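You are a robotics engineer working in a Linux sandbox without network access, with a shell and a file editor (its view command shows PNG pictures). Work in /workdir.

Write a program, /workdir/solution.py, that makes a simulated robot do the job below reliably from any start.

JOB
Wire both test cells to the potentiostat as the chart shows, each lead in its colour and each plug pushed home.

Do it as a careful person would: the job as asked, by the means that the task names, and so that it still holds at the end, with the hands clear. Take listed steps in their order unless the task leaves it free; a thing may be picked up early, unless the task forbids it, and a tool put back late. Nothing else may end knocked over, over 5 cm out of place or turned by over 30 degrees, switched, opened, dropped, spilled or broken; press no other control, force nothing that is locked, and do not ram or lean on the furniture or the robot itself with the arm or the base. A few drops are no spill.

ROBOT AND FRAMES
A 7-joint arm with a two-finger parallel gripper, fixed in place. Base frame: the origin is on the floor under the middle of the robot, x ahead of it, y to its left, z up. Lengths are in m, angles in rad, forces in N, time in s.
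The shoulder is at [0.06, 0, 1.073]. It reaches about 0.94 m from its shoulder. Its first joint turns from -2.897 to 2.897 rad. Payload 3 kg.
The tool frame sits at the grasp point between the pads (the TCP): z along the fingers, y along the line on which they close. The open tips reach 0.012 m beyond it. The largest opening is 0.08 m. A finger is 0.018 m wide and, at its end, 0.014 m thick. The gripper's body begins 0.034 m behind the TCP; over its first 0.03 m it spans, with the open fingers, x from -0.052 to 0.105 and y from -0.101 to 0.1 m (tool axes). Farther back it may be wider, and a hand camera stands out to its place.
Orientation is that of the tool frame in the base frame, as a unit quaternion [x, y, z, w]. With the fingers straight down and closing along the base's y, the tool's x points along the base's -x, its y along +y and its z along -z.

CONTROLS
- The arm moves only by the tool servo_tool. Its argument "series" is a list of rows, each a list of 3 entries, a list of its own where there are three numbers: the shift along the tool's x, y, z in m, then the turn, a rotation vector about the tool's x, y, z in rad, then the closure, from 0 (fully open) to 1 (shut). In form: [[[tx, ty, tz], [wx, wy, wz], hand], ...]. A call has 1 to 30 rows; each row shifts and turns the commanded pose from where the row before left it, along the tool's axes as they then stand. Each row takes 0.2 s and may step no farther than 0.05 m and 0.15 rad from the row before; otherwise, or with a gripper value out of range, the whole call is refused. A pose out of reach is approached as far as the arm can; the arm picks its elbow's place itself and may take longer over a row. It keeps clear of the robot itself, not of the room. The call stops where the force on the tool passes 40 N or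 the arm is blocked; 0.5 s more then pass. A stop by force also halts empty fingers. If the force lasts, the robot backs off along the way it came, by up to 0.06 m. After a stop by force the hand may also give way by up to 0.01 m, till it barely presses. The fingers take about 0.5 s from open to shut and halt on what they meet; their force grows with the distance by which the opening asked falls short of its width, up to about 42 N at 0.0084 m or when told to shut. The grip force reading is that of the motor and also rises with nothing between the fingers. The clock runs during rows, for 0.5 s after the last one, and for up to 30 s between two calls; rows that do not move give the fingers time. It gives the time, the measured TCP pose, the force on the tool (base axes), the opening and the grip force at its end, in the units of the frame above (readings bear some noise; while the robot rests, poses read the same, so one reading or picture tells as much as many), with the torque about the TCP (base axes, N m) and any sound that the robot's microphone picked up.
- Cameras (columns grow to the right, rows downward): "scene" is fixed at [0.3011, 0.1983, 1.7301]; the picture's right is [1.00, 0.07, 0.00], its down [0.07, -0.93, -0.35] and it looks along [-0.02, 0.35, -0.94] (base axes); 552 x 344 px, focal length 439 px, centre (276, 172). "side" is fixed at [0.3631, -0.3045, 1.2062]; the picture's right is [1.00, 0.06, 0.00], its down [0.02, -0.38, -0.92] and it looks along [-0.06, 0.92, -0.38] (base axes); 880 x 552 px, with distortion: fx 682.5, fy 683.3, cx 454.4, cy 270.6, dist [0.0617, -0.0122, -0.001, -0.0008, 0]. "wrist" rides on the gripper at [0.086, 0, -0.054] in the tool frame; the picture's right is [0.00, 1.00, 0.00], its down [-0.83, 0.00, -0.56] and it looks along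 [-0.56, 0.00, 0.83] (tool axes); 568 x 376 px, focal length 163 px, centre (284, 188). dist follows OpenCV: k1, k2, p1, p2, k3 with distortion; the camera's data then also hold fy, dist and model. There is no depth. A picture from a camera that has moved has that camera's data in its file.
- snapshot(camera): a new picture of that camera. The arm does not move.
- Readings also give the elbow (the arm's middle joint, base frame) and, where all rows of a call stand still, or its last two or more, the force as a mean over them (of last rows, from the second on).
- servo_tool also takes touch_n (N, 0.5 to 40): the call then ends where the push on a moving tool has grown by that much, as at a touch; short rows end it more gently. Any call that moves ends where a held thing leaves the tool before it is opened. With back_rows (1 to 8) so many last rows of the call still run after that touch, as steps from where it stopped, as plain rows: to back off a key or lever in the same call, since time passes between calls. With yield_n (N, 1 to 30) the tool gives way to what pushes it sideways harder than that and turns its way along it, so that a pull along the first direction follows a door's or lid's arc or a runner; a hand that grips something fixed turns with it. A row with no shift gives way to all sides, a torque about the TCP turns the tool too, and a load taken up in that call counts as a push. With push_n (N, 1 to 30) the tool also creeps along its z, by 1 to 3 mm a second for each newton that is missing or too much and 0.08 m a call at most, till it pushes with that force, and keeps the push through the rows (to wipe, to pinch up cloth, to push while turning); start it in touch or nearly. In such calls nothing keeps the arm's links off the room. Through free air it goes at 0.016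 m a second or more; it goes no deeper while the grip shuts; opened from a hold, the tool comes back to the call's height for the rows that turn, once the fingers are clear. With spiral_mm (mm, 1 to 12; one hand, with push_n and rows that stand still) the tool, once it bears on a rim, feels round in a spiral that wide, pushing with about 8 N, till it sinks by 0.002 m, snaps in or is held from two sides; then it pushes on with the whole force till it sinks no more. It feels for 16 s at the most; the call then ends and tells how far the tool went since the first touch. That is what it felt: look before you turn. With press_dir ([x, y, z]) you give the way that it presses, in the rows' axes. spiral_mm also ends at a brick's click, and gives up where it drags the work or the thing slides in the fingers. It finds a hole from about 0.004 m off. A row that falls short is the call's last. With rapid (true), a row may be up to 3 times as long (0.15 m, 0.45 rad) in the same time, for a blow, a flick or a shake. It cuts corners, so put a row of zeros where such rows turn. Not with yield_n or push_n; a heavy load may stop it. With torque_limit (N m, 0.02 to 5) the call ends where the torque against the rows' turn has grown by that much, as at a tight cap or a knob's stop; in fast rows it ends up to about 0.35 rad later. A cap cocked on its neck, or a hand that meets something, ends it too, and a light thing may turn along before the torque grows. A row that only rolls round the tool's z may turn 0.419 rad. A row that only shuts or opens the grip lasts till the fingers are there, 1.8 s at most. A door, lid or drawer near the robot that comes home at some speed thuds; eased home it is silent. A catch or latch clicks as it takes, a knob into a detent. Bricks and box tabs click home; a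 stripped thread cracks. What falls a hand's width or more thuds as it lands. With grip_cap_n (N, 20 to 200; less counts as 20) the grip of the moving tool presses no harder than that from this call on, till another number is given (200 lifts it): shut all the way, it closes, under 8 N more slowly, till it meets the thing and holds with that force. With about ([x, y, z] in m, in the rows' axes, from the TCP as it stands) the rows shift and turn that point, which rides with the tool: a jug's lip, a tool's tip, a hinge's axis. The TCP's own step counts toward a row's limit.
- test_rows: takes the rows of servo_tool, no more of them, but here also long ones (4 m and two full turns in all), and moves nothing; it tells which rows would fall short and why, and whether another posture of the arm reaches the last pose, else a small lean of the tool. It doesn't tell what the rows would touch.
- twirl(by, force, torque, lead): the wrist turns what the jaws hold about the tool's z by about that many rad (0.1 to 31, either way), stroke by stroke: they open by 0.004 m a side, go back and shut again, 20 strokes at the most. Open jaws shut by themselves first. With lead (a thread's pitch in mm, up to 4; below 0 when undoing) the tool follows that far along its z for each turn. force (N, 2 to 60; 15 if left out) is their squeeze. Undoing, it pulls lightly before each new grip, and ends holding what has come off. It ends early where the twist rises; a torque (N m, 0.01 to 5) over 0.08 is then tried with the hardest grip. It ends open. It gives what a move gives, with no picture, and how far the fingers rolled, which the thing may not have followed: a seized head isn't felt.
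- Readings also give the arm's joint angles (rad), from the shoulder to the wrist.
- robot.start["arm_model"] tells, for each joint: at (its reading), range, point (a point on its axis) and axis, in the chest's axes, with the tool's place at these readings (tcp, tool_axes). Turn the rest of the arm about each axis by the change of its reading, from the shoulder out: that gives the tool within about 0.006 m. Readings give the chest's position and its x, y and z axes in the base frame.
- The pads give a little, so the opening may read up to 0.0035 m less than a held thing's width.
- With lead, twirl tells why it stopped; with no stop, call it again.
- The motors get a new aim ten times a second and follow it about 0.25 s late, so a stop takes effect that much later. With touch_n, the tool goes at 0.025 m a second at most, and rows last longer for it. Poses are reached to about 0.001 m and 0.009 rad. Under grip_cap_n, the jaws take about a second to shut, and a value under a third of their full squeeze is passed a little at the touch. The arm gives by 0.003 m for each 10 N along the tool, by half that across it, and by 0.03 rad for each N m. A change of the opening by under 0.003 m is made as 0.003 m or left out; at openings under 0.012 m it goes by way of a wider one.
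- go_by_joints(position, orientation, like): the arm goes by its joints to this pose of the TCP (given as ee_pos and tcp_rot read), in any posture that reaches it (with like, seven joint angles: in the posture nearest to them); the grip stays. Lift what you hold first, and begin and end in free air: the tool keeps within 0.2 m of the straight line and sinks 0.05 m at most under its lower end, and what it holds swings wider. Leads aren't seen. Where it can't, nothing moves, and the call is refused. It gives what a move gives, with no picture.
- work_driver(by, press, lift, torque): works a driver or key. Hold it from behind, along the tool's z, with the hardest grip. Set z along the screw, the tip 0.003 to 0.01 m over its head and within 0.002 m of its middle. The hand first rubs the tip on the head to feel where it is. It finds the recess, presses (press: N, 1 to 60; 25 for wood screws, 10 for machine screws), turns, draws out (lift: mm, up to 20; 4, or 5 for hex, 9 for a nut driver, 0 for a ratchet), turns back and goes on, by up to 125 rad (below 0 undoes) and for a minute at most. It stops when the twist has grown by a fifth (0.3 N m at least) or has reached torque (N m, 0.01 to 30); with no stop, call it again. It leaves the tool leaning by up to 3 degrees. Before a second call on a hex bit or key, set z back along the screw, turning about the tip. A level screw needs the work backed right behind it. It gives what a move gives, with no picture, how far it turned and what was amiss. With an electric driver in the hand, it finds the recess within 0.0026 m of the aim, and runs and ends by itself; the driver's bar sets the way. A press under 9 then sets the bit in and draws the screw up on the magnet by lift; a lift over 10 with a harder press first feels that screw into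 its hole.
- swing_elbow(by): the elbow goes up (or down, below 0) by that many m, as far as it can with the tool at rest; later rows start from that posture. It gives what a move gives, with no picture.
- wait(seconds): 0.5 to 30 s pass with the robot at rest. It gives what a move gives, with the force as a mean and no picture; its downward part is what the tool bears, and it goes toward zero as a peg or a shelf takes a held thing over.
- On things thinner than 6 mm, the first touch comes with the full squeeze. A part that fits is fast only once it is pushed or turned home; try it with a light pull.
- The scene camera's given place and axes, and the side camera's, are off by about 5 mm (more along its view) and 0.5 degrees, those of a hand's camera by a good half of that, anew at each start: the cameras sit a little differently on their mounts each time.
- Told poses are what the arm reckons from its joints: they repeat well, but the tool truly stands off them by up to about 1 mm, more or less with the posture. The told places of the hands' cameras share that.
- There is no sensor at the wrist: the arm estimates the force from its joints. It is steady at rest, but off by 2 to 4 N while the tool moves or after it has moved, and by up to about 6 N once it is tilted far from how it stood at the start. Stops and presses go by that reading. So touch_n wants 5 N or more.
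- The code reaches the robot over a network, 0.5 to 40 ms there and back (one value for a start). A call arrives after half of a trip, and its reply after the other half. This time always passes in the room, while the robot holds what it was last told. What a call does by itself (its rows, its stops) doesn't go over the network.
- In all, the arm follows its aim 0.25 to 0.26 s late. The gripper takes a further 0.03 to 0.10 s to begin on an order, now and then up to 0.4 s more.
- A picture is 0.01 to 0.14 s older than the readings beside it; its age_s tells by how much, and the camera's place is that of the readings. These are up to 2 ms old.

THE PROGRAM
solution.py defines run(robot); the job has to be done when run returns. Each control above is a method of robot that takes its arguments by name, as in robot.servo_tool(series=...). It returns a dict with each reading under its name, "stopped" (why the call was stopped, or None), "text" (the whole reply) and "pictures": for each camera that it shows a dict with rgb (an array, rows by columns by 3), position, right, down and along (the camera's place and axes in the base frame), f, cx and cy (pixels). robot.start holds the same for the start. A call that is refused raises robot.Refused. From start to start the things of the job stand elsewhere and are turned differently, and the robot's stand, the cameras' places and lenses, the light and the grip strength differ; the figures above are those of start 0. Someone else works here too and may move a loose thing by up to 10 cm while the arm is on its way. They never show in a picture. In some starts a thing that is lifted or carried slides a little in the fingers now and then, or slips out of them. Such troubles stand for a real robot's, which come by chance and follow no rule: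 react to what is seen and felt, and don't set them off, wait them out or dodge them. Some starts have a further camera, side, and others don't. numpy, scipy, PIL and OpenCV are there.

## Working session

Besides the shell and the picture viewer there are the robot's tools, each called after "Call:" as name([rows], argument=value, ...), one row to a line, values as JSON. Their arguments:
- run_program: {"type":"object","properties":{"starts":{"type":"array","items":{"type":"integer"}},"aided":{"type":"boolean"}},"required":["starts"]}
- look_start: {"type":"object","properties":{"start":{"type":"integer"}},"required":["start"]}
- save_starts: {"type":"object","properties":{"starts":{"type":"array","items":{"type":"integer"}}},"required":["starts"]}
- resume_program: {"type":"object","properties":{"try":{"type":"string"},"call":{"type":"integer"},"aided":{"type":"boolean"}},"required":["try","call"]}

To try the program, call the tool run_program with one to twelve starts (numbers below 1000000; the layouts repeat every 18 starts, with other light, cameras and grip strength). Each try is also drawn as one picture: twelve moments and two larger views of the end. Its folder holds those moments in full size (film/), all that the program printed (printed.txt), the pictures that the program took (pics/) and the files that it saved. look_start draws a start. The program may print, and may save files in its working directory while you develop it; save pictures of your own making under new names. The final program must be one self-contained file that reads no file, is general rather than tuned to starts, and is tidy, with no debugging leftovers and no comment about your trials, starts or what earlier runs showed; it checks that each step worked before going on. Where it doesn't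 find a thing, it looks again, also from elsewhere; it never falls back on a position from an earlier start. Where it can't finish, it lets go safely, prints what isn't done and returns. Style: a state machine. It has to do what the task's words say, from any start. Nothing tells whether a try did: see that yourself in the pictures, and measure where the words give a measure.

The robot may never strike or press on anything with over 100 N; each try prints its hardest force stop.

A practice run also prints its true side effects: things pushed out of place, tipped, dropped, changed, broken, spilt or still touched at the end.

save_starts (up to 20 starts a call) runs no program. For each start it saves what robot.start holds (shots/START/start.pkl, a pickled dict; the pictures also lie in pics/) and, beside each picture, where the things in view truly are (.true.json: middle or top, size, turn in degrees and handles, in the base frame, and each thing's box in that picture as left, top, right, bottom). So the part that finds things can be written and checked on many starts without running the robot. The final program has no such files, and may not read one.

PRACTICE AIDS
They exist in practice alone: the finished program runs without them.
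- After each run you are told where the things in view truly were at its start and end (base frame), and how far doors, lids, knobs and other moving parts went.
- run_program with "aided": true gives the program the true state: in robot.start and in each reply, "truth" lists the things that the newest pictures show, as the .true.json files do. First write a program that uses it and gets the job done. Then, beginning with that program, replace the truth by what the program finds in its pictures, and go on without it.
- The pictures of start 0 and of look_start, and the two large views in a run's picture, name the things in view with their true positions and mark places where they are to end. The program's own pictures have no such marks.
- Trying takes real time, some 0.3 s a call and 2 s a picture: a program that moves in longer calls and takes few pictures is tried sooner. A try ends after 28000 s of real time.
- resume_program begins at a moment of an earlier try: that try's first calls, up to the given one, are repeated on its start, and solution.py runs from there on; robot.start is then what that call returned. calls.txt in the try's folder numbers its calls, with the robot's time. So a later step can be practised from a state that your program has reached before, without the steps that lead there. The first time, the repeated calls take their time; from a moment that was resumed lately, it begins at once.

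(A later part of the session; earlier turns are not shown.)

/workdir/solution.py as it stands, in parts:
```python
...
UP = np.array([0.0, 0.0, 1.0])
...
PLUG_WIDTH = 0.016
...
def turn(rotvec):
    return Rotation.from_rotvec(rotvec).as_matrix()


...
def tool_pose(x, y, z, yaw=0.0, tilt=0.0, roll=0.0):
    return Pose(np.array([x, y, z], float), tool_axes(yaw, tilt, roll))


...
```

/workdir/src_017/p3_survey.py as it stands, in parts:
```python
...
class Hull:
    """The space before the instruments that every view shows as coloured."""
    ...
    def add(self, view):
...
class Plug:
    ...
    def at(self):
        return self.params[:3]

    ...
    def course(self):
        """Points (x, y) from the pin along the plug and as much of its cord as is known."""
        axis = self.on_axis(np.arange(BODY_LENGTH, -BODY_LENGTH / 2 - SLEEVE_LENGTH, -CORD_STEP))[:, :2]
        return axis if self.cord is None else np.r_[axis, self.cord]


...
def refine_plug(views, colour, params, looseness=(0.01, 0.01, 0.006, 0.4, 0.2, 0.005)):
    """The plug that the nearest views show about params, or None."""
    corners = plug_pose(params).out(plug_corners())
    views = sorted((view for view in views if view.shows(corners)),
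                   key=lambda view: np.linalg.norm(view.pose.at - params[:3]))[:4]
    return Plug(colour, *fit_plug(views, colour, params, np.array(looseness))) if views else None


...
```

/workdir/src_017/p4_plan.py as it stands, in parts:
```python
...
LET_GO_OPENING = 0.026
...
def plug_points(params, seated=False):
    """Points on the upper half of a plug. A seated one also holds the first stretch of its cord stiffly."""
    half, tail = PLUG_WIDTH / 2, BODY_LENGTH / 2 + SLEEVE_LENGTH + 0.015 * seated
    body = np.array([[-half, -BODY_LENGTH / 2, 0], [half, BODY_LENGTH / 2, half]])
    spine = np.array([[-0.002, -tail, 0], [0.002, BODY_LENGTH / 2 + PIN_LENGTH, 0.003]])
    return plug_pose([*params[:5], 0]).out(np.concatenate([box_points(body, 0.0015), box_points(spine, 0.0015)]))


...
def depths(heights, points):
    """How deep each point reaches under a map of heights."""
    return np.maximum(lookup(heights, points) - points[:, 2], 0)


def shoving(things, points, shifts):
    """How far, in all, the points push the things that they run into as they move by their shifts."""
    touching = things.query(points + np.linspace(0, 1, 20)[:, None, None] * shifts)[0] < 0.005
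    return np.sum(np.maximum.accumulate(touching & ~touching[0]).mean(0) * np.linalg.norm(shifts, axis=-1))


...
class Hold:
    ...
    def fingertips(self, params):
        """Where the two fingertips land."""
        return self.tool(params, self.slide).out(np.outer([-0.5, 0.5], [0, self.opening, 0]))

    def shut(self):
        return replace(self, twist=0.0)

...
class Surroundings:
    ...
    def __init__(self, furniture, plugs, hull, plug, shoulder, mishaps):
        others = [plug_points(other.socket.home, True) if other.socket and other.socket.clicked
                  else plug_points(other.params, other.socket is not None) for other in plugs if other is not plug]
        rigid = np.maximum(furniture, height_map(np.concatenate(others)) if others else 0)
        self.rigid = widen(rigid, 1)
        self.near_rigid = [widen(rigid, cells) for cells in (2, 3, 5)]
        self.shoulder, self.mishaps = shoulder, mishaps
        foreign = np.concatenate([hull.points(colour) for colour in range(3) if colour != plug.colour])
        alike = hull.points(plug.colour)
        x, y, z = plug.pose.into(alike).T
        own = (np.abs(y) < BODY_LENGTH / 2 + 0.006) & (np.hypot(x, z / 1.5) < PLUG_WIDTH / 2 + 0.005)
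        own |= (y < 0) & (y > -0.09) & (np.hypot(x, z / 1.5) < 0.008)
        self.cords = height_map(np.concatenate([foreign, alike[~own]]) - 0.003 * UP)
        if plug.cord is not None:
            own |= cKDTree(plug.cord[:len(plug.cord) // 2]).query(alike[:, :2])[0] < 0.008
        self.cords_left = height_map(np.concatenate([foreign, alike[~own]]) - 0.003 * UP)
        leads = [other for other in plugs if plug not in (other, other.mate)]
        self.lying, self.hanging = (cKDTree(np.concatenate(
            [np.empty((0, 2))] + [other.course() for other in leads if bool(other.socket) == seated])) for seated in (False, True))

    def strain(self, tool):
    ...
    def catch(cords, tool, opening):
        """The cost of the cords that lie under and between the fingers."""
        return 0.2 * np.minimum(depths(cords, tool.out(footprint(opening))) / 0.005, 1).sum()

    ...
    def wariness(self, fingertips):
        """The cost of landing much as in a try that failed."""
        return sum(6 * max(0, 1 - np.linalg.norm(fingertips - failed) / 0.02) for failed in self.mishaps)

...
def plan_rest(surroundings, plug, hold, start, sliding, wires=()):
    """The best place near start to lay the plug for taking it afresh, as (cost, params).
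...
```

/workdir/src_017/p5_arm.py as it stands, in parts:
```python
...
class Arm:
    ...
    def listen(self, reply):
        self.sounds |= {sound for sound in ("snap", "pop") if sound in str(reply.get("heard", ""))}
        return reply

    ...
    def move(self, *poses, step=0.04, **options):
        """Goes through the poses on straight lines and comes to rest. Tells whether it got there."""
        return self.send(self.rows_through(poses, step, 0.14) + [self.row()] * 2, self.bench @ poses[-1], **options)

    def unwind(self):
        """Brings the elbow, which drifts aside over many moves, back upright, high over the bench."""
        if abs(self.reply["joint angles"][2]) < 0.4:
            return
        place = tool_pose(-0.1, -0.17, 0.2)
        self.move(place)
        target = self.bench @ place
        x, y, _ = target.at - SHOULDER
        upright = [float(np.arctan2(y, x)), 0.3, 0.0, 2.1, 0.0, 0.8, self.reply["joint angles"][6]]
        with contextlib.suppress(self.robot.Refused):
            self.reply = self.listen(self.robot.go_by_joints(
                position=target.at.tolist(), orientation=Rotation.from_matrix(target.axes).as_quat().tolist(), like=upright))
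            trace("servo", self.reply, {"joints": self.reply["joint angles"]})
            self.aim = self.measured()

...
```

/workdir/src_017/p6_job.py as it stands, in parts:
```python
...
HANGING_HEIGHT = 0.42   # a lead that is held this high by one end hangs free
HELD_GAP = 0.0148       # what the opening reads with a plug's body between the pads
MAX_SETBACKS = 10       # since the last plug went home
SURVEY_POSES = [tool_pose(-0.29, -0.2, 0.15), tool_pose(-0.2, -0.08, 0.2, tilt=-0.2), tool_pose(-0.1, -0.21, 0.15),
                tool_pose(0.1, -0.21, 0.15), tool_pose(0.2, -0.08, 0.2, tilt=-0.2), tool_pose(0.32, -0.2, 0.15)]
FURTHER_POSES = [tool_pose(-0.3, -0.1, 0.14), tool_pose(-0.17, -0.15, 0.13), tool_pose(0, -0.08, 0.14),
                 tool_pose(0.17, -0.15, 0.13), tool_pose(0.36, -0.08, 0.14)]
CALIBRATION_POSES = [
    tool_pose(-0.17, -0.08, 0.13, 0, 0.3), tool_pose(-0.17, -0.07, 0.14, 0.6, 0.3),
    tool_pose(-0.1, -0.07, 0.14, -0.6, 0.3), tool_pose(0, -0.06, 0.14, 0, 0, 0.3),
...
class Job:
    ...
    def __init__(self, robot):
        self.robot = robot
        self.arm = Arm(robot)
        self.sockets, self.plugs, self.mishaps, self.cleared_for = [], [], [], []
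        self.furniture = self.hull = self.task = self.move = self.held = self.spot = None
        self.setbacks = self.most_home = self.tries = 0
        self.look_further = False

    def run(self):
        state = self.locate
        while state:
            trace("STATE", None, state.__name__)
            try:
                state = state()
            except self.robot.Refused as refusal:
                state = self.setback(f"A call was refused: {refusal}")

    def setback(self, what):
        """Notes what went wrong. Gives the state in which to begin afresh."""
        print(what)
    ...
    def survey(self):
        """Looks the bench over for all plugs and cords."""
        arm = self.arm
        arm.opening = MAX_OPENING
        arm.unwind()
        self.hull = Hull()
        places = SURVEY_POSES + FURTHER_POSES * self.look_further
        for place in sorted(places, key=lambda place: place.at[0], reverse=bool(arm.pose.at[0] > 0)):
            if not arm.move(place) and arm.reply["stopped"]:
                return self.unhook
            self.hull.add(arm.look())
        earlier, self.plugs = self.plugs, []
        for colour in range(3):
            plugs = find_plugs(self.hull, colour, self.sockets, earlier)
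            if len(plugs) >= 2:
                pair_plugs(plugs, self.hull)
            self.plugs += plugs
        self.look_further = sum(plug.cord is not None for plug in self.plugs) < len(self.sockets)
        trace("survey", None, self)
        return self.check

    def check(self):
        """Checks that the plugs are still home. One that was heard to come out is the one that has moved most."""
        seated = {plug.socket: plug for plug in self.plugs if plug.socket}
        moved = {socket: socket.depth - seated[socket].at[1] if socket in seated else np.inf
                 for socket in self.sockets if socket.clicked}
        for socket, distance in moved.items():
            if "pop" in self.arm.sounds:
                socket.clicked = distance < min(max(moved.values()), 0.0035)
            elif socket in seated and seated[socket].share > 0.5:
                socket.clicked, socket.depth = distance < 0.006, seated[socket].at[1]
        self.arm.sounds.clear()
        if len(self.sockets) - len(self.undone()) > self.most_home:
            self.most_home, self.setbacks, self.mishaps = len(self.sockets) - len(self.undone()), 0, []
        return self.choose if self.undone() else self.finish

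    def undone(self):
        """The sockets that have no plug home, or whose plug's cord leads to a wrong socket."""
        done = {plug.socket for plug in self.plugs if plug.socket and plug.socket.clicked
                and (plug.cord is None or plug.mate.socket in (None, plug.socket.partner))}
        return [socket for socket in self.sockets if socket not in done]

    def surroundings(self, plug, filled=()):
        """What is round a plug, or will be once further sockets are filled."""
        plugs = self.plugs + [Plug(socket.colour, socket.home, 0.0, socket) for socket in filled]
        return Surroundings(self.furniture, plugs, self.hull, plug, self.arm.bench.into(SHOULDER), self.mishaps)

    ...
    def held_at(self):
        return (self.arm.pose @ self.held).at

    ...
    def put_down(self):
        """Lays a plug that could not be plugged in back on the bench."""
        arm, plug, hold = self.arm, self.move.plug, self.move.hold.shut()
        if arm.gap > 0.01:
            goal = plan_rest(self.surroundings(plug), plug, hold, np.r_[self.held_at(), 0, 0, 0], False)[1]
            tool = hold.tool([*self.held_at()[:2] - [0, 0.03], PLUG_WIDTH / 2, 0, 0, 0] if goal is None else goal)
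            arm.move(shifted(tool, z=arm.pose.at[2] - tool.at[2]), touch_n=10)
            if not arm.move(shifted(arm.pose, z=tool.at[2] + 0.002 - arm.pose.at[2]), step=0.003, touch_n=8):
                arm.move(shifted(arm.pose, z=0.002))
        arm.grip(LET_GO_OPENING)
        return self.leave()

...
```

```bash
cd /workdir; awk 'length>120 && !/trace\(/ {print FILENAME":"FNR": "length": "$0}' src/p*.py; python -c "import black" ; python -c "import pycodestyle"; python -m pyflakes --version
```

```text
src/p2_plugs.py:77: 123:     view.tint = np.minimum(view.tint, 0.3) * np.eye(3, dtype=np.float32)[colour]    # pale faces count, other colours don't
src/p3_survey.py:60: 123:         return np.mean(~self.empty[index] * (0.5 + 0.5 * self.votes[..., colour][index] / np.maximum(self.seen[index], 1)))
src/p3_survey.py:142: 125:     fits = [refine_plug(hull.views, socket.colour, socket.home - [0, out, 0, 0, 0, 0], (0.002, 0.01, 0.001, 0.05, 0.05, 0.1))
src/p3_survey.py:159: 123:     guesses += [np.r_[middle + turn(yaw * UP) @ [aside, ahead, 0], yaw, 0, 0] for yaw in (likeliest, likeliest + np.pi / 2)
src/p3_survey.py:253: 123:             finished = sum(a.socket is not None and a.socket.partner is b.socket and links[a, b][0] < 60 for a, b in pairs)
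src/p4_plan.py:133: 131:             [np.empty((0, 2))] + [other.course() for other in leads if bool(other.socket) == seated])) for seated in (False, True))
src/p4_plan.py:189: 129:             cost, best = min(((cost + self.wariness(way.fingertips(params)), way) for cost, way in ways), key=lambda way: way[0])
src/p4_plan.py:242: 121:             cost += 0.5 * (surroundings.catch(surroundings.cords_left, afresh, 0.036) + surroundings.cost(afresh, 0.036))
src/p4_plan.py:244: 121:         if cost < best[0] and all(surroundings.cost(hold.tool(at), LET_GO_OPENING if at is goal else PLUG_WIDTH) < np.inf
src/p4_plan.py:259: 122:         resting, goal = plan_rest(surroundings, plug, hold.shut(), plug.params + [0, 0, 0, hold.twist, 0, 0], True, wires)
src/p4_plan.py:321: 125:         leads = [(plug, plug.mate) for plug in plugs if plug.colour == colour and plug.mate and plug.at[0] < plug.mate.at[0]]
src/p5_arm.py:74: 125:                 position=target.at.tolist(), orientation=Rotation.from_matrix(target.axes).as_quat().tolist(), like=upright))
src/p6_job.py:82: 126:         for place in (tool_pose(0, -0.15, 0.26), tool_pose(0, -0.08, 0.25, tilt=0.6), tool_pose(0.05, -0.15, 0.22, tilt=0.2)):
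src/p6_job.py:341: 122:             places = [(x, y, 0.28), (x, y, HANGING_HEIGHT), (socket.home[0] + 0.2 * socket.inward, -0.13, HANGING_HEIGHT)]Traceback (most recent call last):
  File "<string>", line 1, in <module>
    import black
ModuleNotFoundError: No module named 'black'
Traceback (most recent call last):
  File "<string>", line 1, in <module>
    import pycodestyle
ModuleNotFoundError: No module named 'pycodestyle'
python3.13: No module named pyflakes
```

```bash
cd /workdir; cat > dev/edit18.py <<'EOF'
import re
def sub(path, old, new):
    s = open(path).read()
    assert s.count(old) == 1, (path, old, s.count(old))
    open(path, 'w').write(s.replace(old, new))

sub('src/p2_plugs.py', '''    view.tint = np.minimum(view.tint, 0.3) * np.eye(3, dtype=np.float32)[colour]    # pale faces count, other colours don't
''', '''    # Its pale faces count as coloured, and other colours behind it count as background.
    view.tint = np.minimum(view.tint, 0.3) * np.eye(3, dtype=np.float32)[colour]
''')
sub('src/p3_survey.py', '''        return np.mean(~self.empty[index] * (0.5 + 0.5 * self.votes[..., colour][index] / np.maximum(self.seen[index], 1)))
''', '''        share = self.votes[..., colour][index] / np.maximum(self.seen[index], 1)
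        return np.mean(~self.empty[index] * (0.5 + 0.5 * share))
''')
sub('src/p3_survey.py', '''    fits = [refine_plug(hull.views, socket.colour, socket.home - [0, out, 0, 0, 0, 0], (0.002, 0.01, 0.001, 0.05, 0.05, 0.1))
            for out in (0, 0.006)]
''', '''    looseness = (0.002, 0.01, 0.001, 0.05, 0.05, 0.1)
    fits = [refine_plug(hull.views, socket.colour, socket.home - [0, out, 0, 0, 0, 0], looseness) for out in (0, 0.006)]
''')
sub('src/p3_survey.py', '''    guesses += [np.r_[middle + turn(yaw * UP) @ [aside, ahead, 0], yaw, 0, 0] for yaw in (likeliest, likeliest + np.pi / 2)
''', '''    guesses += [np.r_[middle + turn(yaw * UP) @ [aside, ahead, 0], yaw, 0, 0]
                for yaw in (likeliest, likeliest + np.pi / 2)
''')
sub('src/p3_survey.py', '''            finished = sum(a.socket is not None and a.socket.partner is b.socket and links[a, b][0] < 60 for a, b in pairs)
''', '''            finished = sum(a.socket is not None and a.socket.partner is b.socket and links[a, b][0] < 60
                           for a, b in pairs)
''')
sub('src/p4_plan.py', '''        self.lying, self.hanging = (cKDTree(np.concatenate(
            [np.empty((0, 2))] + [other.course() for other in leads if bool(other.socket) == seated])) for seated in (False, True))
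''', '''        self.lying = course_tree(other for other in leads if not other.socket)
        self.hanging = course_tree(other for other in leads if other.socket)
''')
sub('src/p4_plan.py', '''def shoving(things, points, shifts):
''', '''def course_tree(plugs):
    """A search tree of the points along the plugs and their cords."""
    return cKDTree(np.concatenate([np.empty((0, 2)), *(plug.course() for plug in plugs)]))


def shoving(things, points, shifts):
''')
sub('src/p4_plan.py', '''            cost, best = min(((cost + self.wariness(way.fingertips(params)), way) for cost, way in ways), key=lambda way: way[0])
''', '''            ways = [(cost + self.wariness(way.fingertips(params)), way) for cost, way in ways]
            cost, best = min(ways, key=lambda way: way[0])
''')
sub('src/p4_plan.py', '''            cost += 0.5 * (surroundings.catch(surroundings.cords_left, afresh, 0.036) + surroundings.cost(afresh, 0.036))
''', '''            caught = surroundings.catch(surroundings.cords_left, afresh, 0.036)
            cost += 0.5 * (caught + surroundings.cost(afresh, 0.036))
''')
sub('src/p4_plan.py', '''        if cost < best[0] and all(surroundings.cost(hold.tool(at), LET_GO_OPENING if at is goal else PLUG_WIDTH) < np.inf
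                                  and not depths(surroundings.rigid, plug_points(at)).any() for at in way):
''', '''        if cost < best[0] and all(
                surroundings.cost(hold.tool(at), LET_GO_OPENING if at is goal else PLUG_WIDTH) < np.inf
                and not depths(surroundings.rigid, plug_points(at)).any() for at in way):
''')
sub('src/p4_plan.py', '''        resting, goal = plan_rest(surroundings, plug, hold.shut(), plug.params + [0, 0, 0, hold.twist, 0, 0], True, wires)
''', '''        start = plug.params + [0, 0, 0, hold.twist, 0, 0]
        resting, goal = plan_rest(surroundings, plug, hold.shut(), start, True, wires)
''')
sub('src/p4_plan.py', '''        leads = [(plug, plug.mate) for plug in plugs if plug.colour == colour and plug.mate and plug.at[0] < plug.mate.at[0]]
''', '''        leads = [(plug, plug.mate) for plug in plugs
                 if plug.colour == colour and plug.mate and plug.at[0] < plug.mate.at[0]]
''')
sub('src/p5_arm.py', '''        with contextlib.suppress(self.robot.Refused):
            self.reply = self.listen(self.robot.go_by_joints(
                position=target.at.tolist(), orientation=Rotation.from_matrix(target.axes).as_quat().tolist(), like=upright))
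''', '''        orientation = Rotation.from_matrix(target.axes).as_quat().tolist()
        with contextlib.suppress(self.robot.Refused):
            self.reply = self.listen(
                self.robot.go_by_joints(position=target.at.tolist(), orientation=orientation, like=upright))
''')
sub('src/p6_job.py', '''        for place in (tool_pose(0, -0.15, 0.26), tool_pose(0, -0.08, 0.25, tilt=0.6), tool_pose(0.05, -0.15, 0.22, tilt=0.2)):
''', '''        for place in CHART_POSES:
''')
sub('src/p6_job.py', '''CALIBRATION_POSES = [
''', '''CHART_POSES = [tool_pose(0, -0.15, 0.26), tool_pose(0, -0.08, 0.25, tilt=0.6), tool_pose(0.05, -0.15, 0.22, tilt=0.2)]
CALIBRATION_POSES = [
''')
sub('src/p6_job.py', '''            places = [(x, y, 0.28), (x, y, HANGING_HEIGHT), (socket.home[0] + 0.2 * socket.inward, -0.13, HANGING_HEIGHT)]
''', '''            aside = socket.home[0] + 0.2 * socket.inward
            places = [(x, y, 0.28), (x, y, HANGING_HEIGHT), (aside, -0.13, HANGING_HEIGHT)]
''')
# a bound on the whole job, and no crash on pictures that make no sense
sub('src/p6_job.py', '''MAX_SETBACKS = 10       # since the last plug went home
''', '''MAX_SETBACKS = 10       # since the last plug went home
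MAX_SURVEYS = 70        # in all
''')
sub('src/p6_job.py', '''        self.setbacks = self.most_home = self.tries = 0
''', '''        self.setbacks = self.surveys = self.most_home = self.tries = 0
''')
sub('src/p6_job.py', '''        return self.choose if self.undone() else self.finish
''', '''        if not self.undone():
            return self.finish
        return self.choose if self.surveys < MAX_SURVEYS else self.give_up
''')
sub('src/p6_job.py', '''        self.hull = Hull()
        places =''', '''        self.hull = Hull()
        self.surveys += 1
        places =''')
sub('src/p6_job.py', '''                state = self.setback(f"A call was refused: {refusal}")
''', '''                state = self.setback(f"A call was refused: {refusal}")
            except (ValueError, IndexError, cv2.error) as error:
                state = self.setback(f"What was seen made no sense: {error}")
''')
sub('src/p6_job.py', '''        arm, plug, hold = self.arm, self.move.plug, self.move.hold.shut()
        if arm.gap > 0.01:
            goal = plan_rest(self.surroundings(plug), plug, hold, np.r_[self.held_at(), 0, 0, 0], False)[1]
            tool = hold.tool([*self.held_at()[:2] - [0, 0.03], PLUG_WIDTH / 2, 0, 0, 0] if goal is None else goal)
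''', '''        arm, plug, hold = self.arm, self.move.plug, self.move.hold.shut()
        here, self.held = self.held_at(), None
        if arm.gap > 0.01:
            goal = plan_rest(self.surroundings(plug), plug, hold, np.r_[here, 0, 0, 0], False)[1]
            tool = hold.tool([*here[:2] - [0, 0.03], PLUG_WIDTH / 2, 0, 0, 0] if goal is None else goal)
''')
EOF
python dev/edit18.py && cat > dev/final.sh <<'EOF'
#!/bin/bash
cd /workdir; cat src/p*.py | grep -vE '^\s*trace\(' > solution.py
python - <<'PY'
import ast, builtins, collections
src = open('solution.py').read(); tree = ast.parse(src)
assert 'trace' not in src
print(len(src.splitlines()), 'lines; longest', max(map(len, src.splitlines())))
loads = collections.Counter(n.id for n in ast.walk(tree) if isinstance(n, ast.Name) and isinstance(n.ctx, ast.Load))
attrs = collections.Counter(n.attr for n in ast.walk(tree) if isinstance(n, ast.Attribute) and isinstance(n.ctx, ast.Load))
defined = set(dir(builtins))
for n in ast.walk(tree):
    if isinstance(n, (ast.FunctionDef, ast.ClassDef)):
        defined.add(n.name)
        if not loads[n.name] and not attrs[n.name] and not n.name.startswith('__') and n.name != 'run': print('unused def', n.name)
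    if isinstance(n, ast.Name) and isinstance(n.ctx, ast.Store):
        defined.add(n.id)
        if not loads[n.id] and not attrs[n.id] and n.id != '_': print('unused name', n.id, n.lineno)
    if isinstance(n, ast.arg): defined.add(n.arg)
    if isinstance(n, ast.ExceptHandler) and n.name: defined.add(n.name)
    if isinstance(n, ast.alias):
        defined.add(n.asname or n.name)
        if not loads[n.asname or n.name]: print('unused import', n.name)
    if isinstance(n, ast.Attribute) and isinstance(n.ctx, ast.Store) and not attrs[n.attr]: print('unused attr', n.attr)
    if isinstance(n, ast.FunctionDef):
        st = {m.id for m in ast.walk(n) if isinstance(m, ast.Name) and isinstance(m.ctx, ast.Store)} | {a.arg for a in n.args.args}
        ld = {m.id for m in ast.walk(n) if isinstance(m, ast.Name) and isinstance(m.ctx, ast.Load)}
        for v in st - ld - {'_', 'self'}: print('unused local', n.name, v)
print('undefined', set(loads) - defined)
PY
EOF
chmod +x dev/final.sh; dev/final.sh
```

```text
1598 lines; longest 120
undefined set()
```

Call:
run_program(starts=[200,201,202,203,204,205,206,207,208,209,210,211])

```text
start 200: the program ran to its end; ended at 1184 s after 699 calls; force stops 0; side effects: none; picture: runs/018_start200/film.png
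truly, at the start (base frame, m): green lead middle [0.107, 0.601, 0.739]; green plug middle [0.191, 0.673, 0.743], turned -66.0 degrees; green plug middle [0.218, 0.62, 0.743], turned -66.0 degrees; blue lead middle [0.272, 0.508, 0.739]; blue plug middle [0.293, 0.617, 0.743], turned -25.0 degrees; blue plug middle [0.342, 0.595, 0.743], turned -26.0 degrees; red lead middle [0.098, 0.671, 0.74]; red plug middle [0.135, 0.777, 0.743], turned -35.0 degrees; red plug middle [0.184, 0.742, 0.743], turned -36.0 degrees; green lead middle [0.364, 0.266, 0.739]; green plug middle [0.447, 0.342, 0.743], turned -63.0 degrees; green plug middle [0.474, 0.289, 0.743], turned -63.0 degrees; blue lead middle [0.318, 0.452, 0.74]; blue plug middle [0.416, 0.505, 0.743], turned -75.0 degrees; blue plug middle [0.426, 0.465, 0.743], turned -70.0 degrees; red lead middle [0.475, 0.319, 0.745]
truly, at the end (base frame, m): green lead middle [0.219, 0.647, 0.758]; green plug middle [0.235, 0.772, 0.78], turned -44.0 degrees; green plug middle [0.338, 0.67, 0.78], turned -46.0 degrees; blue lead middle [0.223, 0.659, 0.764]; blue plug middle [0.207, 0.801, 0.78], turned -45.0 degrees; blue plug middle [0.366, 0.642, 0.78], turned -45.0 degrees; red lead middle [0.259, 0.611, 0.764]; red plug middle [0.264, 0.745, 0.78], turned -45.0 degrees; red plug middle [0.394, 0.614, 0.78], turned -45.0 degrees; green lead middle [0.447, 0.428, 0.758]; green plug middle [0.451, 0.557, 0.78], turned -45.0 degrees; green plug middle [0.582, 0.426, 0.78], turned -45.0 degrees; blue lead middle [0.501, 0.392, 0.775]; blue plug middle [0.638, 0.37, 0.78], turned -45.0 degrees; blue plug middle [0.479, 0.529, 0.78], turned -45.0 degrees; red lead middle [0.534, 0.41, 0.815]
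Both cells are wired and all plugs are home.

start 201: the program ran to its end; ended at 766 s after 435 calls; force stops 0; side effects: none; picture: runs/018_start201/film.png
truly, at the start (base frame, m): green lead middle [0.38, 0.362, 0.739]; green plug middle [0.475, 0.421, 0.743], turned -74.0 degrees; green plug middle [0.492, 0.364, 0.743], turned -74.0 degrees; blue lead middle [0.426, 0.281, 0.739]; blue plug middle [0.536, 0.304, 0.743], turned -94.0 degrees; blue plug middle [0.532, 0.244, 0.743], turned -94.0 degrees; red lead middle [0.4, 0.566, 0.739]; red plug middle [0.512, 0.554, 0.743], turned -112.0 degrees; red plug middle [0.49, 0.498, 0.743], turned -112.0 degrees; green lead middle [0.423, -0.114, 0.739]; green plug middle [0.531, -0.084, 0.743], turned -90.0 degrees; green plug middle [0.531, -0.144, 0.743], turned -90.0 degrees; blue lead middle [0.404, 0.082, 0.739]; blue plug middle [0.473, 0.172, 0.743], turned -53.0 degrees; blue plug middle [0.507, 0.122, 0.743], turned -56.0 degrees; red lead middle [0.434, 0.057, 0.74]
truly, at the end (base frame, m): green lead middle [0.513, 0.408, 0.757]; green plug middle [0.613, 0.48, 0.78], turned -90.0 degrees; green plug middle [0.613, 0.335, 0.78], turned -90.0 degrees; blue lead middle [0.524, 0.408, 0.763]; blue plug middle [0.613, 0.52, 0.78], turned -90.0 degrees; blue plug middle [0.613, 0.295, 0.78], turned -91.0 degrees; red lead middle [0.525, 0.348, 0.778]; red plug middle [0.613, 0.255, 0.78], turned -90.0 degrees; red plug middle [0.613, 0.44, 0.78], turned -90.0 degrees; green lead middle [0.526, 0.082, 0.779]; green plug middle [0.613, -0.01, 0.78], turned -90.0 degrees; green plug middle [0.613, 0.175, 0.78], turned -90.0 degrees; blue lead middle [0.524, 0.024,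 0.763]; blue plug middle [0.613, 0.135, 0.78], turned -90.0 degrees; blue plug middle [0.613, -0.09, 0.78], turned -91.0 degrees; red lead middle [0.518, 0.033, 0.758]
Both cells are wired and all plugs are home.

start 202: the program ran to its end; ended at 853 s after 460 calls; force stops 0; side effects: none; picture: runs/018_start202/film.png
truly, at the start (base frame, m): green lead middle [0.063, 0.5, 0.739]; green plug middle [0.12, 0.597, 0.743], turned -47.0 degrees; green plug middle [0.161, 0.553, 0.743], turned -47.0 degrees; blue lead middle [0.183, 0.499, 0.739]; blue plug middle [0.22, 0.605, 0.743], turned -35.0 degrees; blue plug middle [0.269, 0.57, 0.743], turned -35.0 degrees; red lead middle [0.081, 0.625, 0.739]; red plug middle [0.103, 0.735, 0.743], turned -27.0 degrees; red plug middle [0.156, 0.708, 0.743], turned -27.0 degrees; green lead middle [0.355, 0.215, 0.739]; green plug middle [0.429, 0.299, 0.743], turned -57.0 degrees; green plug middle [0.462, 0.249, 0.743], turned -57.0 degrees; blue lead middle [0.238, 0.442, 0.739]; blue plug middle [0.293, 0.54, 0.743], turned -45.0 degrees; blue plug middle [0.336, 0.497, 0.743], turned -45.0 degrees; red lead middle [0.392, 0.329, 0.739]
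truly, at the end (base frame, m): green lead middle [0.146, 0.65, 0.757]; green plug middle [0.165, 0.773, 0.78], turned -45.0 degrees; green plug middle [0.267, 0.67, 0.78], turned -45.0 degrees; blue lead middle [0.152, 0.659, 0.763]; blue plug middle [0.136, 0.801, 0.78], turned -45.0 degrees; blue plug middle [0.295, 0.642, 0.78], turned -45.0 degrees; red lead middle [0.195, 0.617, 0.779]; red plug middle [0.324, 0.614, 0.78], turned -45.0 degrees; red plug middle [0.193, 0.744, 0.78], turned -45.0 degrees; green lead middle [0.381, 0.431, 0.775]; green plug middle [0.511, 0.426, 0.78], turned -45.0 degrees; green plug middle [0.38, 0.557, 0.78], turned -45.0 degrees; blue lead middle [0.427, 0.392, 0.769]; blue plug middle [0.568, 0.37, 0.78], turned -46.0 degrees; blue plug middle [0.409, 0.529, 0.78], turned -45.0 degrees; red lead middle [0.424, 0.373, 0.758]
Both cells are wired and all plugs are home.

start 203: the program ran to its end; ended at 860 s after 510 calls; force stops 0; side effects: none; picture: runs/018_start203/film.png
truly, at the start (base frame, m): green lead middle [0.108, 0.573, 0.739]; green plug middle [0.201, 0.635, 0.743], turned -72.0 degrees; green plug middle [0.219, 0.578, 0.743], turned -72.0 degrees; blue lead middle [0.231, 0.488, 0.739]; blue plug middle [0.306, 0.572, 0.743], turned -57.0 degrees; blue plug middle [0.339, 0.521, 0.743], turned -57.0 degrees; red lead middle [0.05, 0.666, 0.739]; red plug middle [0.102, 0.766, 0.743], turned -43.0 degrees; red plug middle [0.146, 0.725, 0.743], turned -43.0 degrees; green lead middle [0.477, 0.196, 0.739]; green plug middle [0.544, 0.286, 0.743], turned -53.0 degrees; green plug middle [0.581, 0.238, 0.743], turned -52.0 degrees; blue lead middle [0.325, 0.345, 0.739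]; blue plug middle [0.345, 0.456, 0.743], turned -25.0 degrees; blue plug middle [0.399, 0.43, 0.743], turned -28.0 degrees; red lead middle [0.412, 0.328, 0.739]
truly, at the end (base frame, m): green lead middle [0.18, 0.616, 0.758]; green plug middle [0.2, 0.737, 0.78], turned -45.0 degrees; green plug middle [0.303, 0.635, 0.78], turned -45.0 degrees; blue lead middle [0.188, 0.623, 0.765]; blue plug middle [0.172, 0.766, 0.78], turned -45.0 degrees; blue plug middle [0.331, 0.607, 0.78], turned -45.0 degrees; red lead middle [0.231, 0.583, 0.778]; red plug middle [0.359, 0.578, 0.78], turned -45.0 degrees; red plug middle [0.228, 0.709, 0.78], turned -45.0 degrees; green lead middle [0.418, 0.393, 0.779]; green plug middle [0.546, 0.391, 0.78], turned -45.0 degrees; green plug middle [0.416, 0.522, 0.78], turned -45.0 degrees; blue lead middle [0.46, 0.35, 0.764]; blue plug middle [0.443, 0.493, 0.78], turned -44.0 degrees; blue plug middle [0.603, 0.334, 0.78], turned -45.0 degrees; red lead middle [0.452, 0.343, 0.758]
Both cells are wired and all plugs are home.

start 204: the program ran to its end; ended at 905 s after 486 calls; force stops 0; side effects: none; picture: runs/018_start204/film.png
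truly, at the start (base frame, m): green lead middle [0.375, 0.536, 0.739]; green plug middle [0.487, 0.527, 0.743], turned -111.0 degrees; green plug middle [0.466, 0.47, 0.743], turned -111.0 degrees; blue lead middle [0.432, 0.352, 0.739]; blue plug middle [0.533, 0.402, 0.743], turned -79.0 degrees; blue plug middle [0.544, 0.343, 0.743], turned -79.0 degrees; red lead middle [0.423, 0.692, 0.739]; red plug middle [0.529, 0.656, 0.743], turned -124.0 degrees; red plug middle [0.495, 0.606, 0.743], turned -124.0 degrees; green lead middle [0.474, -0.035, 0.739]; green plug middle [0.566, 0.028, 0.743], turned -71.0 degrees; green plug middle [0.585, -0.029, 0.743], turned -71.0 degrees; blue lead middle [0.397, 0.216, 0.739]; blue plug middle [0.498, 0.265, 0.743], turned -80.0 degrees; blue plug middle [0.508, 0.206, 0.743], turned -80.0 degrees; red lead middle [0.37, 0.142, 0.739]
truly, at the end (base frame, m): green lead middle [0.513, 0.508, 0.758]; green plug middle [0.613, 0.58, 0.78], turned -90.0 degrees; green plug middle [0.613, 0.435, 0.78], turned -90.0 degrees; blue lead middle [0.523, 0.508, 0.764]; blue plug middle [0.613, 0.62, 0.78], turned -90.0 degrees; blue plug middle [0.613, 0.395, 0.78], turned -91.0 degrees; red lead middle [0.526, 0.448, 0.778]; red plug middle [0.613, 0.355, 0.78], turned -90.0 degrees; red plug middle [0.612, 0.54, 0.78], turned -90.0 degrees; green lead middle [0.525, 0.181, 0.779]; green plug middle [0.613, 0.09, 0.78], turned -90.0 degrees; green plug middle [0.613, 0.275, 0.78], turned -90.0 degrees; blue lead middle [0.523, 0.124, 0.764]; blue plug middle [0.613, 0.235, 0.78], turned -90.0 degrees; blue plug middle [0.613, 0.01, 0.78], turned -90.0 degrees; red lead middle [0.513, 0.123, 0.758]
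A plug had to be drawn clear first.
Both cells are wired and all plugs are home.

start 205: the program ran to its end; ended at 776 s after 427 calls; force stops 0; side effects: none; picture: runs/018_start205/film.png
truly, at the start (base frame, m): green lead middle [0.402, 0.435, 0.739]; green plug middle [0.497, 0.496, 0.743], turned -73.0 degrees; green plug middle [0.514, 0.438, 0.743], turned -73.0 degrees; blue lead middle [0.496, 0.387, 0.739]; blue plug middle [0.61, 0.403, 0.743], turned -104.0 degrees; blue plug middle [0.595, 0.345, 0.743], turned -104.0 degrees; red lead middle [0.458, 0.639, 0.739]; red plug middle [0.569, 0.658, 0.743], turned -96.0 degrees; red plug middle [0.563, 0.598, 0.743], turned -96.0 degrees; green lead middle [0.443, -0.016, 0.739]; green plug middle [0.546, 0.028, 0.743], turned -83.0 degrees; green plug middle [0.553, -0.032, 0.743], turned -83.0 degrees; blue lead middle [0.452, 0.206, 0.739]; blue plug middle [0.547, 0.266, 0.743], turned -73.0 degrees; blue plug middle [0.564, 0.209, 0.743], turned -73.0 degrees; red lead middle [0.506, 0.121, 0.739]
truly, at the end (base frame, m): green lead middle [0.563, 0.509, 0.758]; green plug middle [0.663, 0.58, 0.78], turned -90.0 degrees; green plug middle [0.663, 0.435, 0.78], turned -90.0 degrees; blue lead middle [0.574, 0.505, 0.764]; blue plug middle [0.663, 0.62, 0.78], turned -90.0 degrees; blue plug middle [0.663, 0.395, 0.78], turned -90.0 degrees; red lead middle [0.576, 0.449, 0.778]; red plug middle [0.663, 0.355, 0.78], turned -91.0 degrees; red plug middle [0.663, 0.54, 0.78], turned -90.0 degrees; green lead middle [0.574, 0.182, 0.779]; green plug middle [0.663, 0.09, 0.78], turned -90.0 degrees; green plug middle [0.663, 0.275, 0.78], turned -90.0 degrees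; blue lead middle [0.573, 0.123, 0.764]; blue plug middle [0.663, 0.235, 0.78], turned -90.0 degrees; blue plug middle [0.663, 0.01, 0.78], turned -90.0 degrees; red lead middle [0.563, 0.123, 0.758]
Both cells are wired and all plugs are home.

start 206: the program ran to its end; ended at 812 s after 450 calls; force stops 0; side effects: none; picture: runs/018_start206/film.png
truly, at the start (base frame, m): green lead middle [0.434, 0.536, 0.74]; green plug middle [0.545, 0.52, 0.743], turned -114.0 degrees; green plug middle [0.52, 0.465, 0.743], turned -114.0 degrees; blue lead middle [0.406, 0.392, 0.739]; blue plug middle [0.518, 0.4, 0.743], turned -102.0 degrees; blue plug middle [0.506, 0.341, 0.743], turned -102.0 degrees; red lead middle [0.367, 0.554, 0.739]; red plug middle [0.44, 0.639, 0.743], turned -56.0 degrees; red plug middle [0.474, 0.589, 0.743], turned -56.0 degrees; green lead middle [0.402, 0.058, 0.739]; green plug middle [0.51, 0.028, 0.743], turned -122.0 degrees; green plug middle [0.479, -0.023, 0.743], turned -122.0 degrees; blue lead middle [0.434, 0.231, 0.74]; blue plug middle [0.538, 0.28, 0.743], turned -78.0 degrees; blue plug middle [0.542, 0.224, 0.743], turned -76.0 degrees; red lead middle [0.446, 0.159, 0.74]
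truly, at the end (base frame, m): green lead middle [0.513, 0.507, 0.757]; green plug middle [0.613, 0.58, 0.78], turned -90.0 degrees; green plug middle [0.613, 0.435, 0.78], turned -90.0 degrees; blue lead middle [0.525, 0.507, 0.761]; blue plug middle [0.613, 0.62, 0.78], turned -90.0 degrees; blue plug middle [0.613, 0.395, 0.78], turned -90.0 degrees; red lead middle [0.52, 0.45, 0.769]; red plug middle [0.613, 0.355, 0.78], turned -90.0 degrees; red plug middle [0.613, 0.54, 0.78], turned -90.0 degrees; green lead middle [0.523, 0.182, 0.777]; green plug middle [0.613, 0.09, 0.78], turned -90.0 degrees; green plug middle [0.613, 0.275, 0.78], turned -90.0 degrees; blue lead middle [0.524, 0.123, 0.764]; blue plug middle [0.613, 0.235, 0.78], turned -90.0 degrees; blue plug middle [0.613, 0.01, 0.78], turned -90.0 degrees; red lead middle [0.513, 0.123, 0.758]
A plug had to be drawn clear first.
Both cells are wired and all plugs are home.

start 207: the program ran to its end; ended at 970 s after 526 calls; force stops 0; side effects: none; picture: runs/018_start207/film.png
truly, at the start (base frame, m): green lead middle [0.587, 0.058, 0.739]; green plug middle [0.679, -0.007, 0.743], turned -141.0 degrees; green plug middle [0.632, -0.045, 0.743], turned -141.0 degrees; blue lead middle [0.562, -0.074, 0.739]; blue plug middle [0.668, -0.112, 0.743], turned -125.0 degrees; blue plug middle [0.634, -0.161, 0.743], turned -125.0 degrees; red lead middle [0.696, 0.113, 0.739]; red plug middle [0.801, 0.073, 0.743], turned -126.0 degrees; red plug middle [0.765, 0.025, 0.743], turned -126.0 degrees; green lead middle [0.238, -0.34, 0.739]; green plug middle [0.347, -0.368, 0.743], turned -120.0 degrees; green plug middle [0.316, -0.42, 0.743], turned -120.0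 degrees; blue lead middle [0.451, -0.185, 0.739]; blue plug middle [0.561, -0.201, 0.743], turned -113.0 degrees; blue plug middle [0.541, -0.253, 0.743], turned -114.0 degrees; red lead middle [0.344, -0.309, 0.74]
truly, at the end (base frame, m): green lead middle [0.686, -0.039, 0.758]; green plug middle [0.808, -0.059, 0.78], turned -135.0 degrees; green plug middle [0.706, -0.161, 0.78], turned -135.0 degrees; blue lead middle [0.694, -0.047, 0.764]; blue plug middle [0.836, -0.03, 0.78], turned -135.0 degrees; blue plug middle [0.677, -0.189, 0.78], turned -135.0 degrees; red lead middle [0.653, -0.089, 0.778]; red plug middle [0.649, -0.218, 0.78], turned -135.0 degrees; red plug middle [0.78, -0.087, 0.78], turned -135.0 degrees; green lead middle [0.464, -0.278, 0.778]; green plug middle [0.462, -0.405, 0.78], turned -135.0 degrees; green plug middle [0.593, -0.274, 0.78], turned -135.0 degrees; blue lead middle [0.421, -0.319, 0.764]; blue plug middle [0.564, -0.303, 0.78], turned -135.0 degrees; blue plug middle [0.405, -0.462, 0.78], turned -135.0 degrees; red lead middle [0.424, -0.319, 0.764]
A cord caught on the hand.
Both cells are wired and all plugs are home.

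start 208: the program ran to its end; ended at 993 s after 567 calls; force stops 1, the hardest at 40 N; side effects: none; picture: runs/018_start208/film.png
truly, at the start (base frame, m): green lead middle [0.008, 0.5, 0.739]; green plug middle [0.029, 0.611, 0.743], turned -26.0 degrees; green plug middle [0.082, 0.584, 0.743], turned -26.0 degrees; blue lead middle [0.15, 0.506, 0.739]; blue plug middle [0.179, 0.615, 0.743], turned -31.0 degrees; blue plug middle [0.231, 0.584, 0.743], turned -31.0 degrees; red lead middle [-0.108, 0.66, 0.739]; red plug middle [-0.028, 0.739, 0.743], turned -61.0 degrees; red plug middle [0.001, 0.686, 0.743], turned -61.0 degrees; green lead middle [0.27, 0.222, 0.739]; green plug middle [0.36, 0.289, 0.743], turned -69.0 degrees; green plug middle [0.381, 0.233, 0.743], turned -69.0 degrees; blue lead middle [0.201, 0.45, 0.743]; blue plug middle [0.255, 0.548, 0.743], turned -45.0 degrees; blue plug middle [0.298, 0.506, 0.743], turned -45.0 degrees; red lead middle [0.19, 0.321, 0.739]
truly, at the end (base frame, m): green lead middle [0.074, 0.651, 0.758]; green plug middle [0.094, 0.773, 0.78], turned -45.0 degrees; green plug middle [0.197, 0.67, 0.78], turned -45.0 degrees; blue lead middle [0.082, 0.659, 0.764]; blue plug middle [0.066, 0.801, 0.78], turned -45.0 degrees; blue plug middle [0.225, 0.642, 0.78], turned -46.0 degrees; red lead middle [0.124, 0.617, 0.777]; red plug middle [0.253, 0.614, 0.78], turned -45.0 degrees; red plug middle [0.122, 0.744, 0.78], turned -45.0 degrees; green lead middle [0.311, 0.428, 0.779]; green plug middle [0.44, 0.426, 0.78], turned -45.0 degrees; green plug middle [0.31, 0.557, 0.78], turned -44.0 degrees; blue lead middle [0.353, 0.386, 0.764]; blue plug middle [0.338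, 0.529, 0.78], turned -45.0 degrees; blue plug middle [0.497, 0.37, 0.78], turned -45.0 degrees; red lead middle [0.346, 0.379, 0.758]
A plug had to be drawn clear first.
Both cells are wired and all plugs are home.

start 209: the program ran to its end; ended at 795 s after 510 calls; force stops 0; side effects: none; picture: runs/018_start209/film.png
truly, at the start (base frame, m): green lead middle [0.068, 0.526, 0.739]; green plug middle [0.118, 0.626, 0.743], turned -42.0 degrees; green plug middle [0.163, 0.586, 0.743], turned -42.0 degrees; blue lead middle [0.161, 0.446, 0.739]; blue plug middle [0.2, 0.551, 0.743], turned -36.0 degrees; blue plug middle [0.249, 0.516, 0.743], turned -36.0 degrees; red lead middle [-0.093, 0.554, 0.738]; red plug middle [-0.029, 0.646, 0.743], turned -50.0 degrees; red plug middle [0.009, 0.6, 0.743], turned -50.0 degrees; green lead middle [0.329, 0.177, 0.739]; green plug middle [0.402, 0.262, 0.743], turned -56.0 degrees; green plug middle [0.435, 0.213, 0.743], turned -56.0 degrees; blue lead middle [0.229, 0.333, 0.739]; blue plug middle [0.257, 0.441, 0.743], turned -30.0 degrees; blue plug middle [0.309, 0.411, 0.743], turned -30.0 degrees; red lead middle [0.267, 0.258, 0.739]
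truly, at the end (base frame, m): green lead middle [0.11, 0.616, 0.757]; green plug middle [0.129, 0.737, 0.78], turned -45.0 degrees; green plug middle [0.232, 0.635, 0.78], turned -45.0 degrees; blue lead middle [0.117, 0.624, 0.763]; blue plug middle [0.101, 0.766, 0.78], turned -45.0 degrees; blue plug middle [0.26, 0.607, 0.78], turned -46.0 degrees; red lead middle [0.161, 0.581, 0.778]; red plug middle [0.289, 0.578, 0.78], turned -45.0 degrees; red plug middle [0.157, 0.709, 0.78], turned -45.0 degrees; green lead middle [0.347, 0.393, 0.778]; green plug middle [0.476, 0.391, 0.78], turned -45.0 degrees; green plug middle [0.345, 0.522, 0.78], turned -45.0 degrees; blue lead middle [0.39, 0.351, 0.764]; blue plug middle [0.373, 0.494, 0.78], turned -45.0 degrees; blue plug middle [0.532, 0.335, 0.78], turned -45.0 degrees; red lead middle [0.382, 0.343, 0.758]
Both cells are wired and all plugs are home.

start 210: the program ran to its end; ended at 718 s after 397 calls; force stops 0; side effects: none; picture: runs/018_start210/film.png
truly, at the start (base frame, m): green lead middle [0.375, 0.466, 0.739]; green plug middle [0.494, 0.473, 0.743], turned -97.0 degrees; green plug middle [0.468, 0.428, 0.743], turned -93.0 degrees; blue lead middle [0.444, 0.341, 0.739]; blue plug middle [0.556, 0.345, 0.743], turned -104.0 degrees; blue plug middle [0.543, 0.286, 0.743], turned -104.0 degrees; red lead middle [0.41, 0.634, 0.739]; red plug middle [0.519, 0.61, 0.743], turned -118.0 degrees; red plug middle [0.492, 0.556, 0.743], turned -118.0 degrees; green lead middle [0.368, 0.035, 0.739]; green plug middle [0.477, 0.01, 0.743], turned -119.0 degrees; green plug middle [0.448, -0.042, 0.743], turned -119.0 degrees; blue lead middle [0.393, 0.2,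 0.739]; blue plug middle [0.499, 0.237, 0.743], turned -86.0 degrees; blue plug middle [0.503, 0.177, 0.743], turned -86.0 degrees; red lead middle [0.454, 0.048, 0.745]
truly, at the end (base frame, m): green lead middle [0.513, 0.457, 0.758]; green plug middle [0.613, 0.53, 0.78], turned -90.0 degrees; green plug middle [0.613, 0.385, 0.78], turned -90.0 degrees; blue lead middle [0.523, 0.458, 0.764]; blue plug middle [0.613, 0.57, 0.78], turned -90.0 degrees; blue plug middle [0.613, 0.345, 0.78], turned -91.0 degrees; red lead middle [0.525, 0.398, 0.778]; red plug middle [0.613, 0.305, 0.78], turned -90.0 degrees; red plug middle [0.613, 0.49, 0.78], turned -90.0 degrees; green lead middle [0.527, 0.135, 0.779]; green plug middle [0.613, 0.04, 0.78], turned -90.0 degrees; green plug middle [0.613, 0.225, 0.78], turned -90.0 degrees; blue lead middle [0.522, 0.071, 0.77]; blue plug middle [0.613, 0.185, 0.78], turned -90.0 degrees; blue plug middle [0.613, -0.04, 0.78], turned -90.0 degrees; red lead middle [0.513, 0.071, 0.76]
Both cells are wired and all plugs are home.

start 211: the program ran to its end; ended at 999 s after 547 calls; force stops 0; side effects: none; picture: runs/018_start211/film.png
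truly, at the start (base frame, m): green lead middle [0.016, 0.521, 0.739]; green plug middle [0.054, 0.626, 0.743], turned -36.0 degrees; green plug middle [0.103, 0.591, 0.743], turned -36.0 degrees; blue lead middle [0.112, 0.45, 0.739]; blue plug middle [0.158, 0.552, 0.743], turned -40.0 degrees; blue plug middle [0.204, 0.514, 0.743], turned -40.0 degrees; red lead middle [-0.092, 0.779, 0.738]; red plug middle [0.011, 0.821, 0.743], turned -83.0 degrees; red plug middle [0.019, 0.762, 0.743], turned -83.0 degrees; green lead middle [0.388, 0.252, 0.739]; green plug middle [0.417, 0.361, 0.743], turned -31.0 degrees; green plug middle [0.468, 0.33, 0.743], turned -31.0 degrees; blue lead middle [0.238, 0.415, 0.739]; blue plug middle [0.277, 0.519, 0.743], turned -35.0 degrees; blue plug middle [0.327, 0.485, 0.743], turned -35.0 degrees; red lead middle [0.277, 0.296, 0.739]
truly, at the end (base frame, m): green lead middle [0.074, 0.652, 0.757]; green plug middle [0.094, 0.773, 0.78], turned -45.0 degrees; green plug middle [0.197, 0.67, 0.78], turned -45.0 degrees; blue lead middle [0.087, 0.664, 0.767]; blue plug middle [0.225, 0.642, 0.78], turned -45.0 degrees; blue plug middle [0.066, 0.801, 0.78], turned -45.0 degrees; red lead middle [0.143, 0.616, 0.771]; red plug middle [0.253, 0.614, 0.78], turned -45.0 degrees; red plug middle [0.122, 0.744, 0.78], turned -45.0 degrees; green lead middle [0.32, 0.432, 0.775]; green plug middle [0.44, 0.426, 0.78], turned -45.0 degrees; green plug middle [0.31, 0.557, 0.78], turned -44.0 degrees; blue lead middle [0.357, 0.394, 0.772]; blue plug middle [0.497, 0.37, 0.78], turned -45.0 degrees; blue plug middle [0.338, 0.529, 0.78], turned -45.0 degrees; red lead middle [0.347, 0.379, 0.758]
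A plug had to be drawn clear first.
Both cells are wired and all plugs are home.
```

View /workdir/runs/018_start200/film.png

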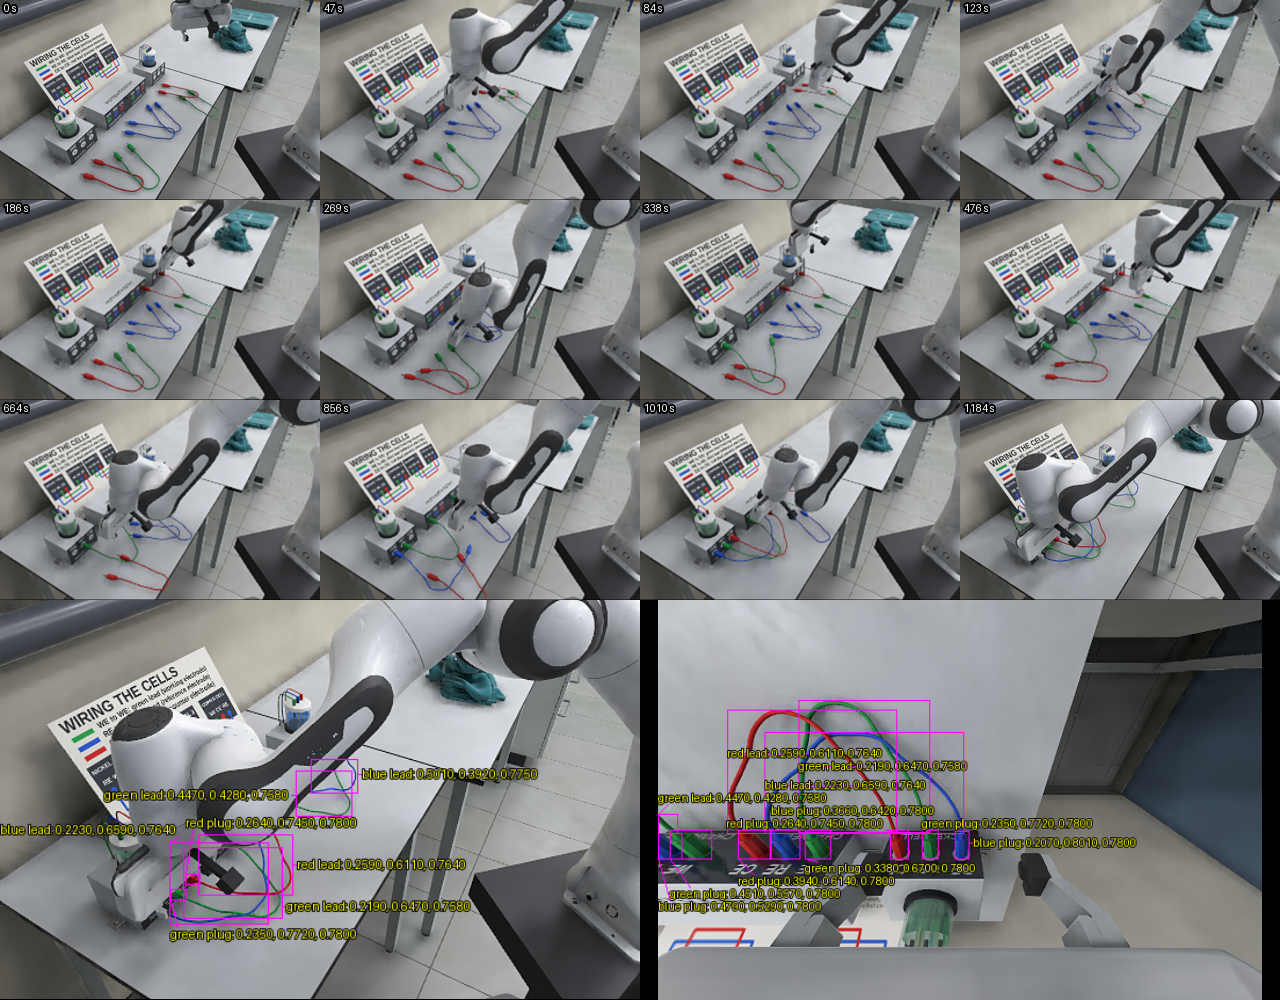

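```bash
cd /workdir; ls runs/018_start200 runs/018_start200/film; ls runs/018_start200/pics | tail -5; grep -n -i "force\|stop" runs/018_start208/calls.txt | head -20; head -5 runs/018_start208/calls.txt | cut -c1-200
```

```text
runs/018_start200:
calls.txt
film
film.png
pics
printed.txt
solution.py

runs/018_start200/film:
00_0s.png
01_47s.png
02_84s.png
03_123s.png
04_186s.png
05_269s.png
06_338s.png
07_476s.png
08_664s.png
09_856s.png
10_1010s.png
11_1184s.png
750_wrist.png
752_wrist.json
752_wrist.png
754_wrist.json
754_wrist.png
1 2.8 s servo_tool
2 2.8 s snapshot
3 5.0 s servo_tool
4 5.0 s snapshot
5 7.0 s servo_tool
```

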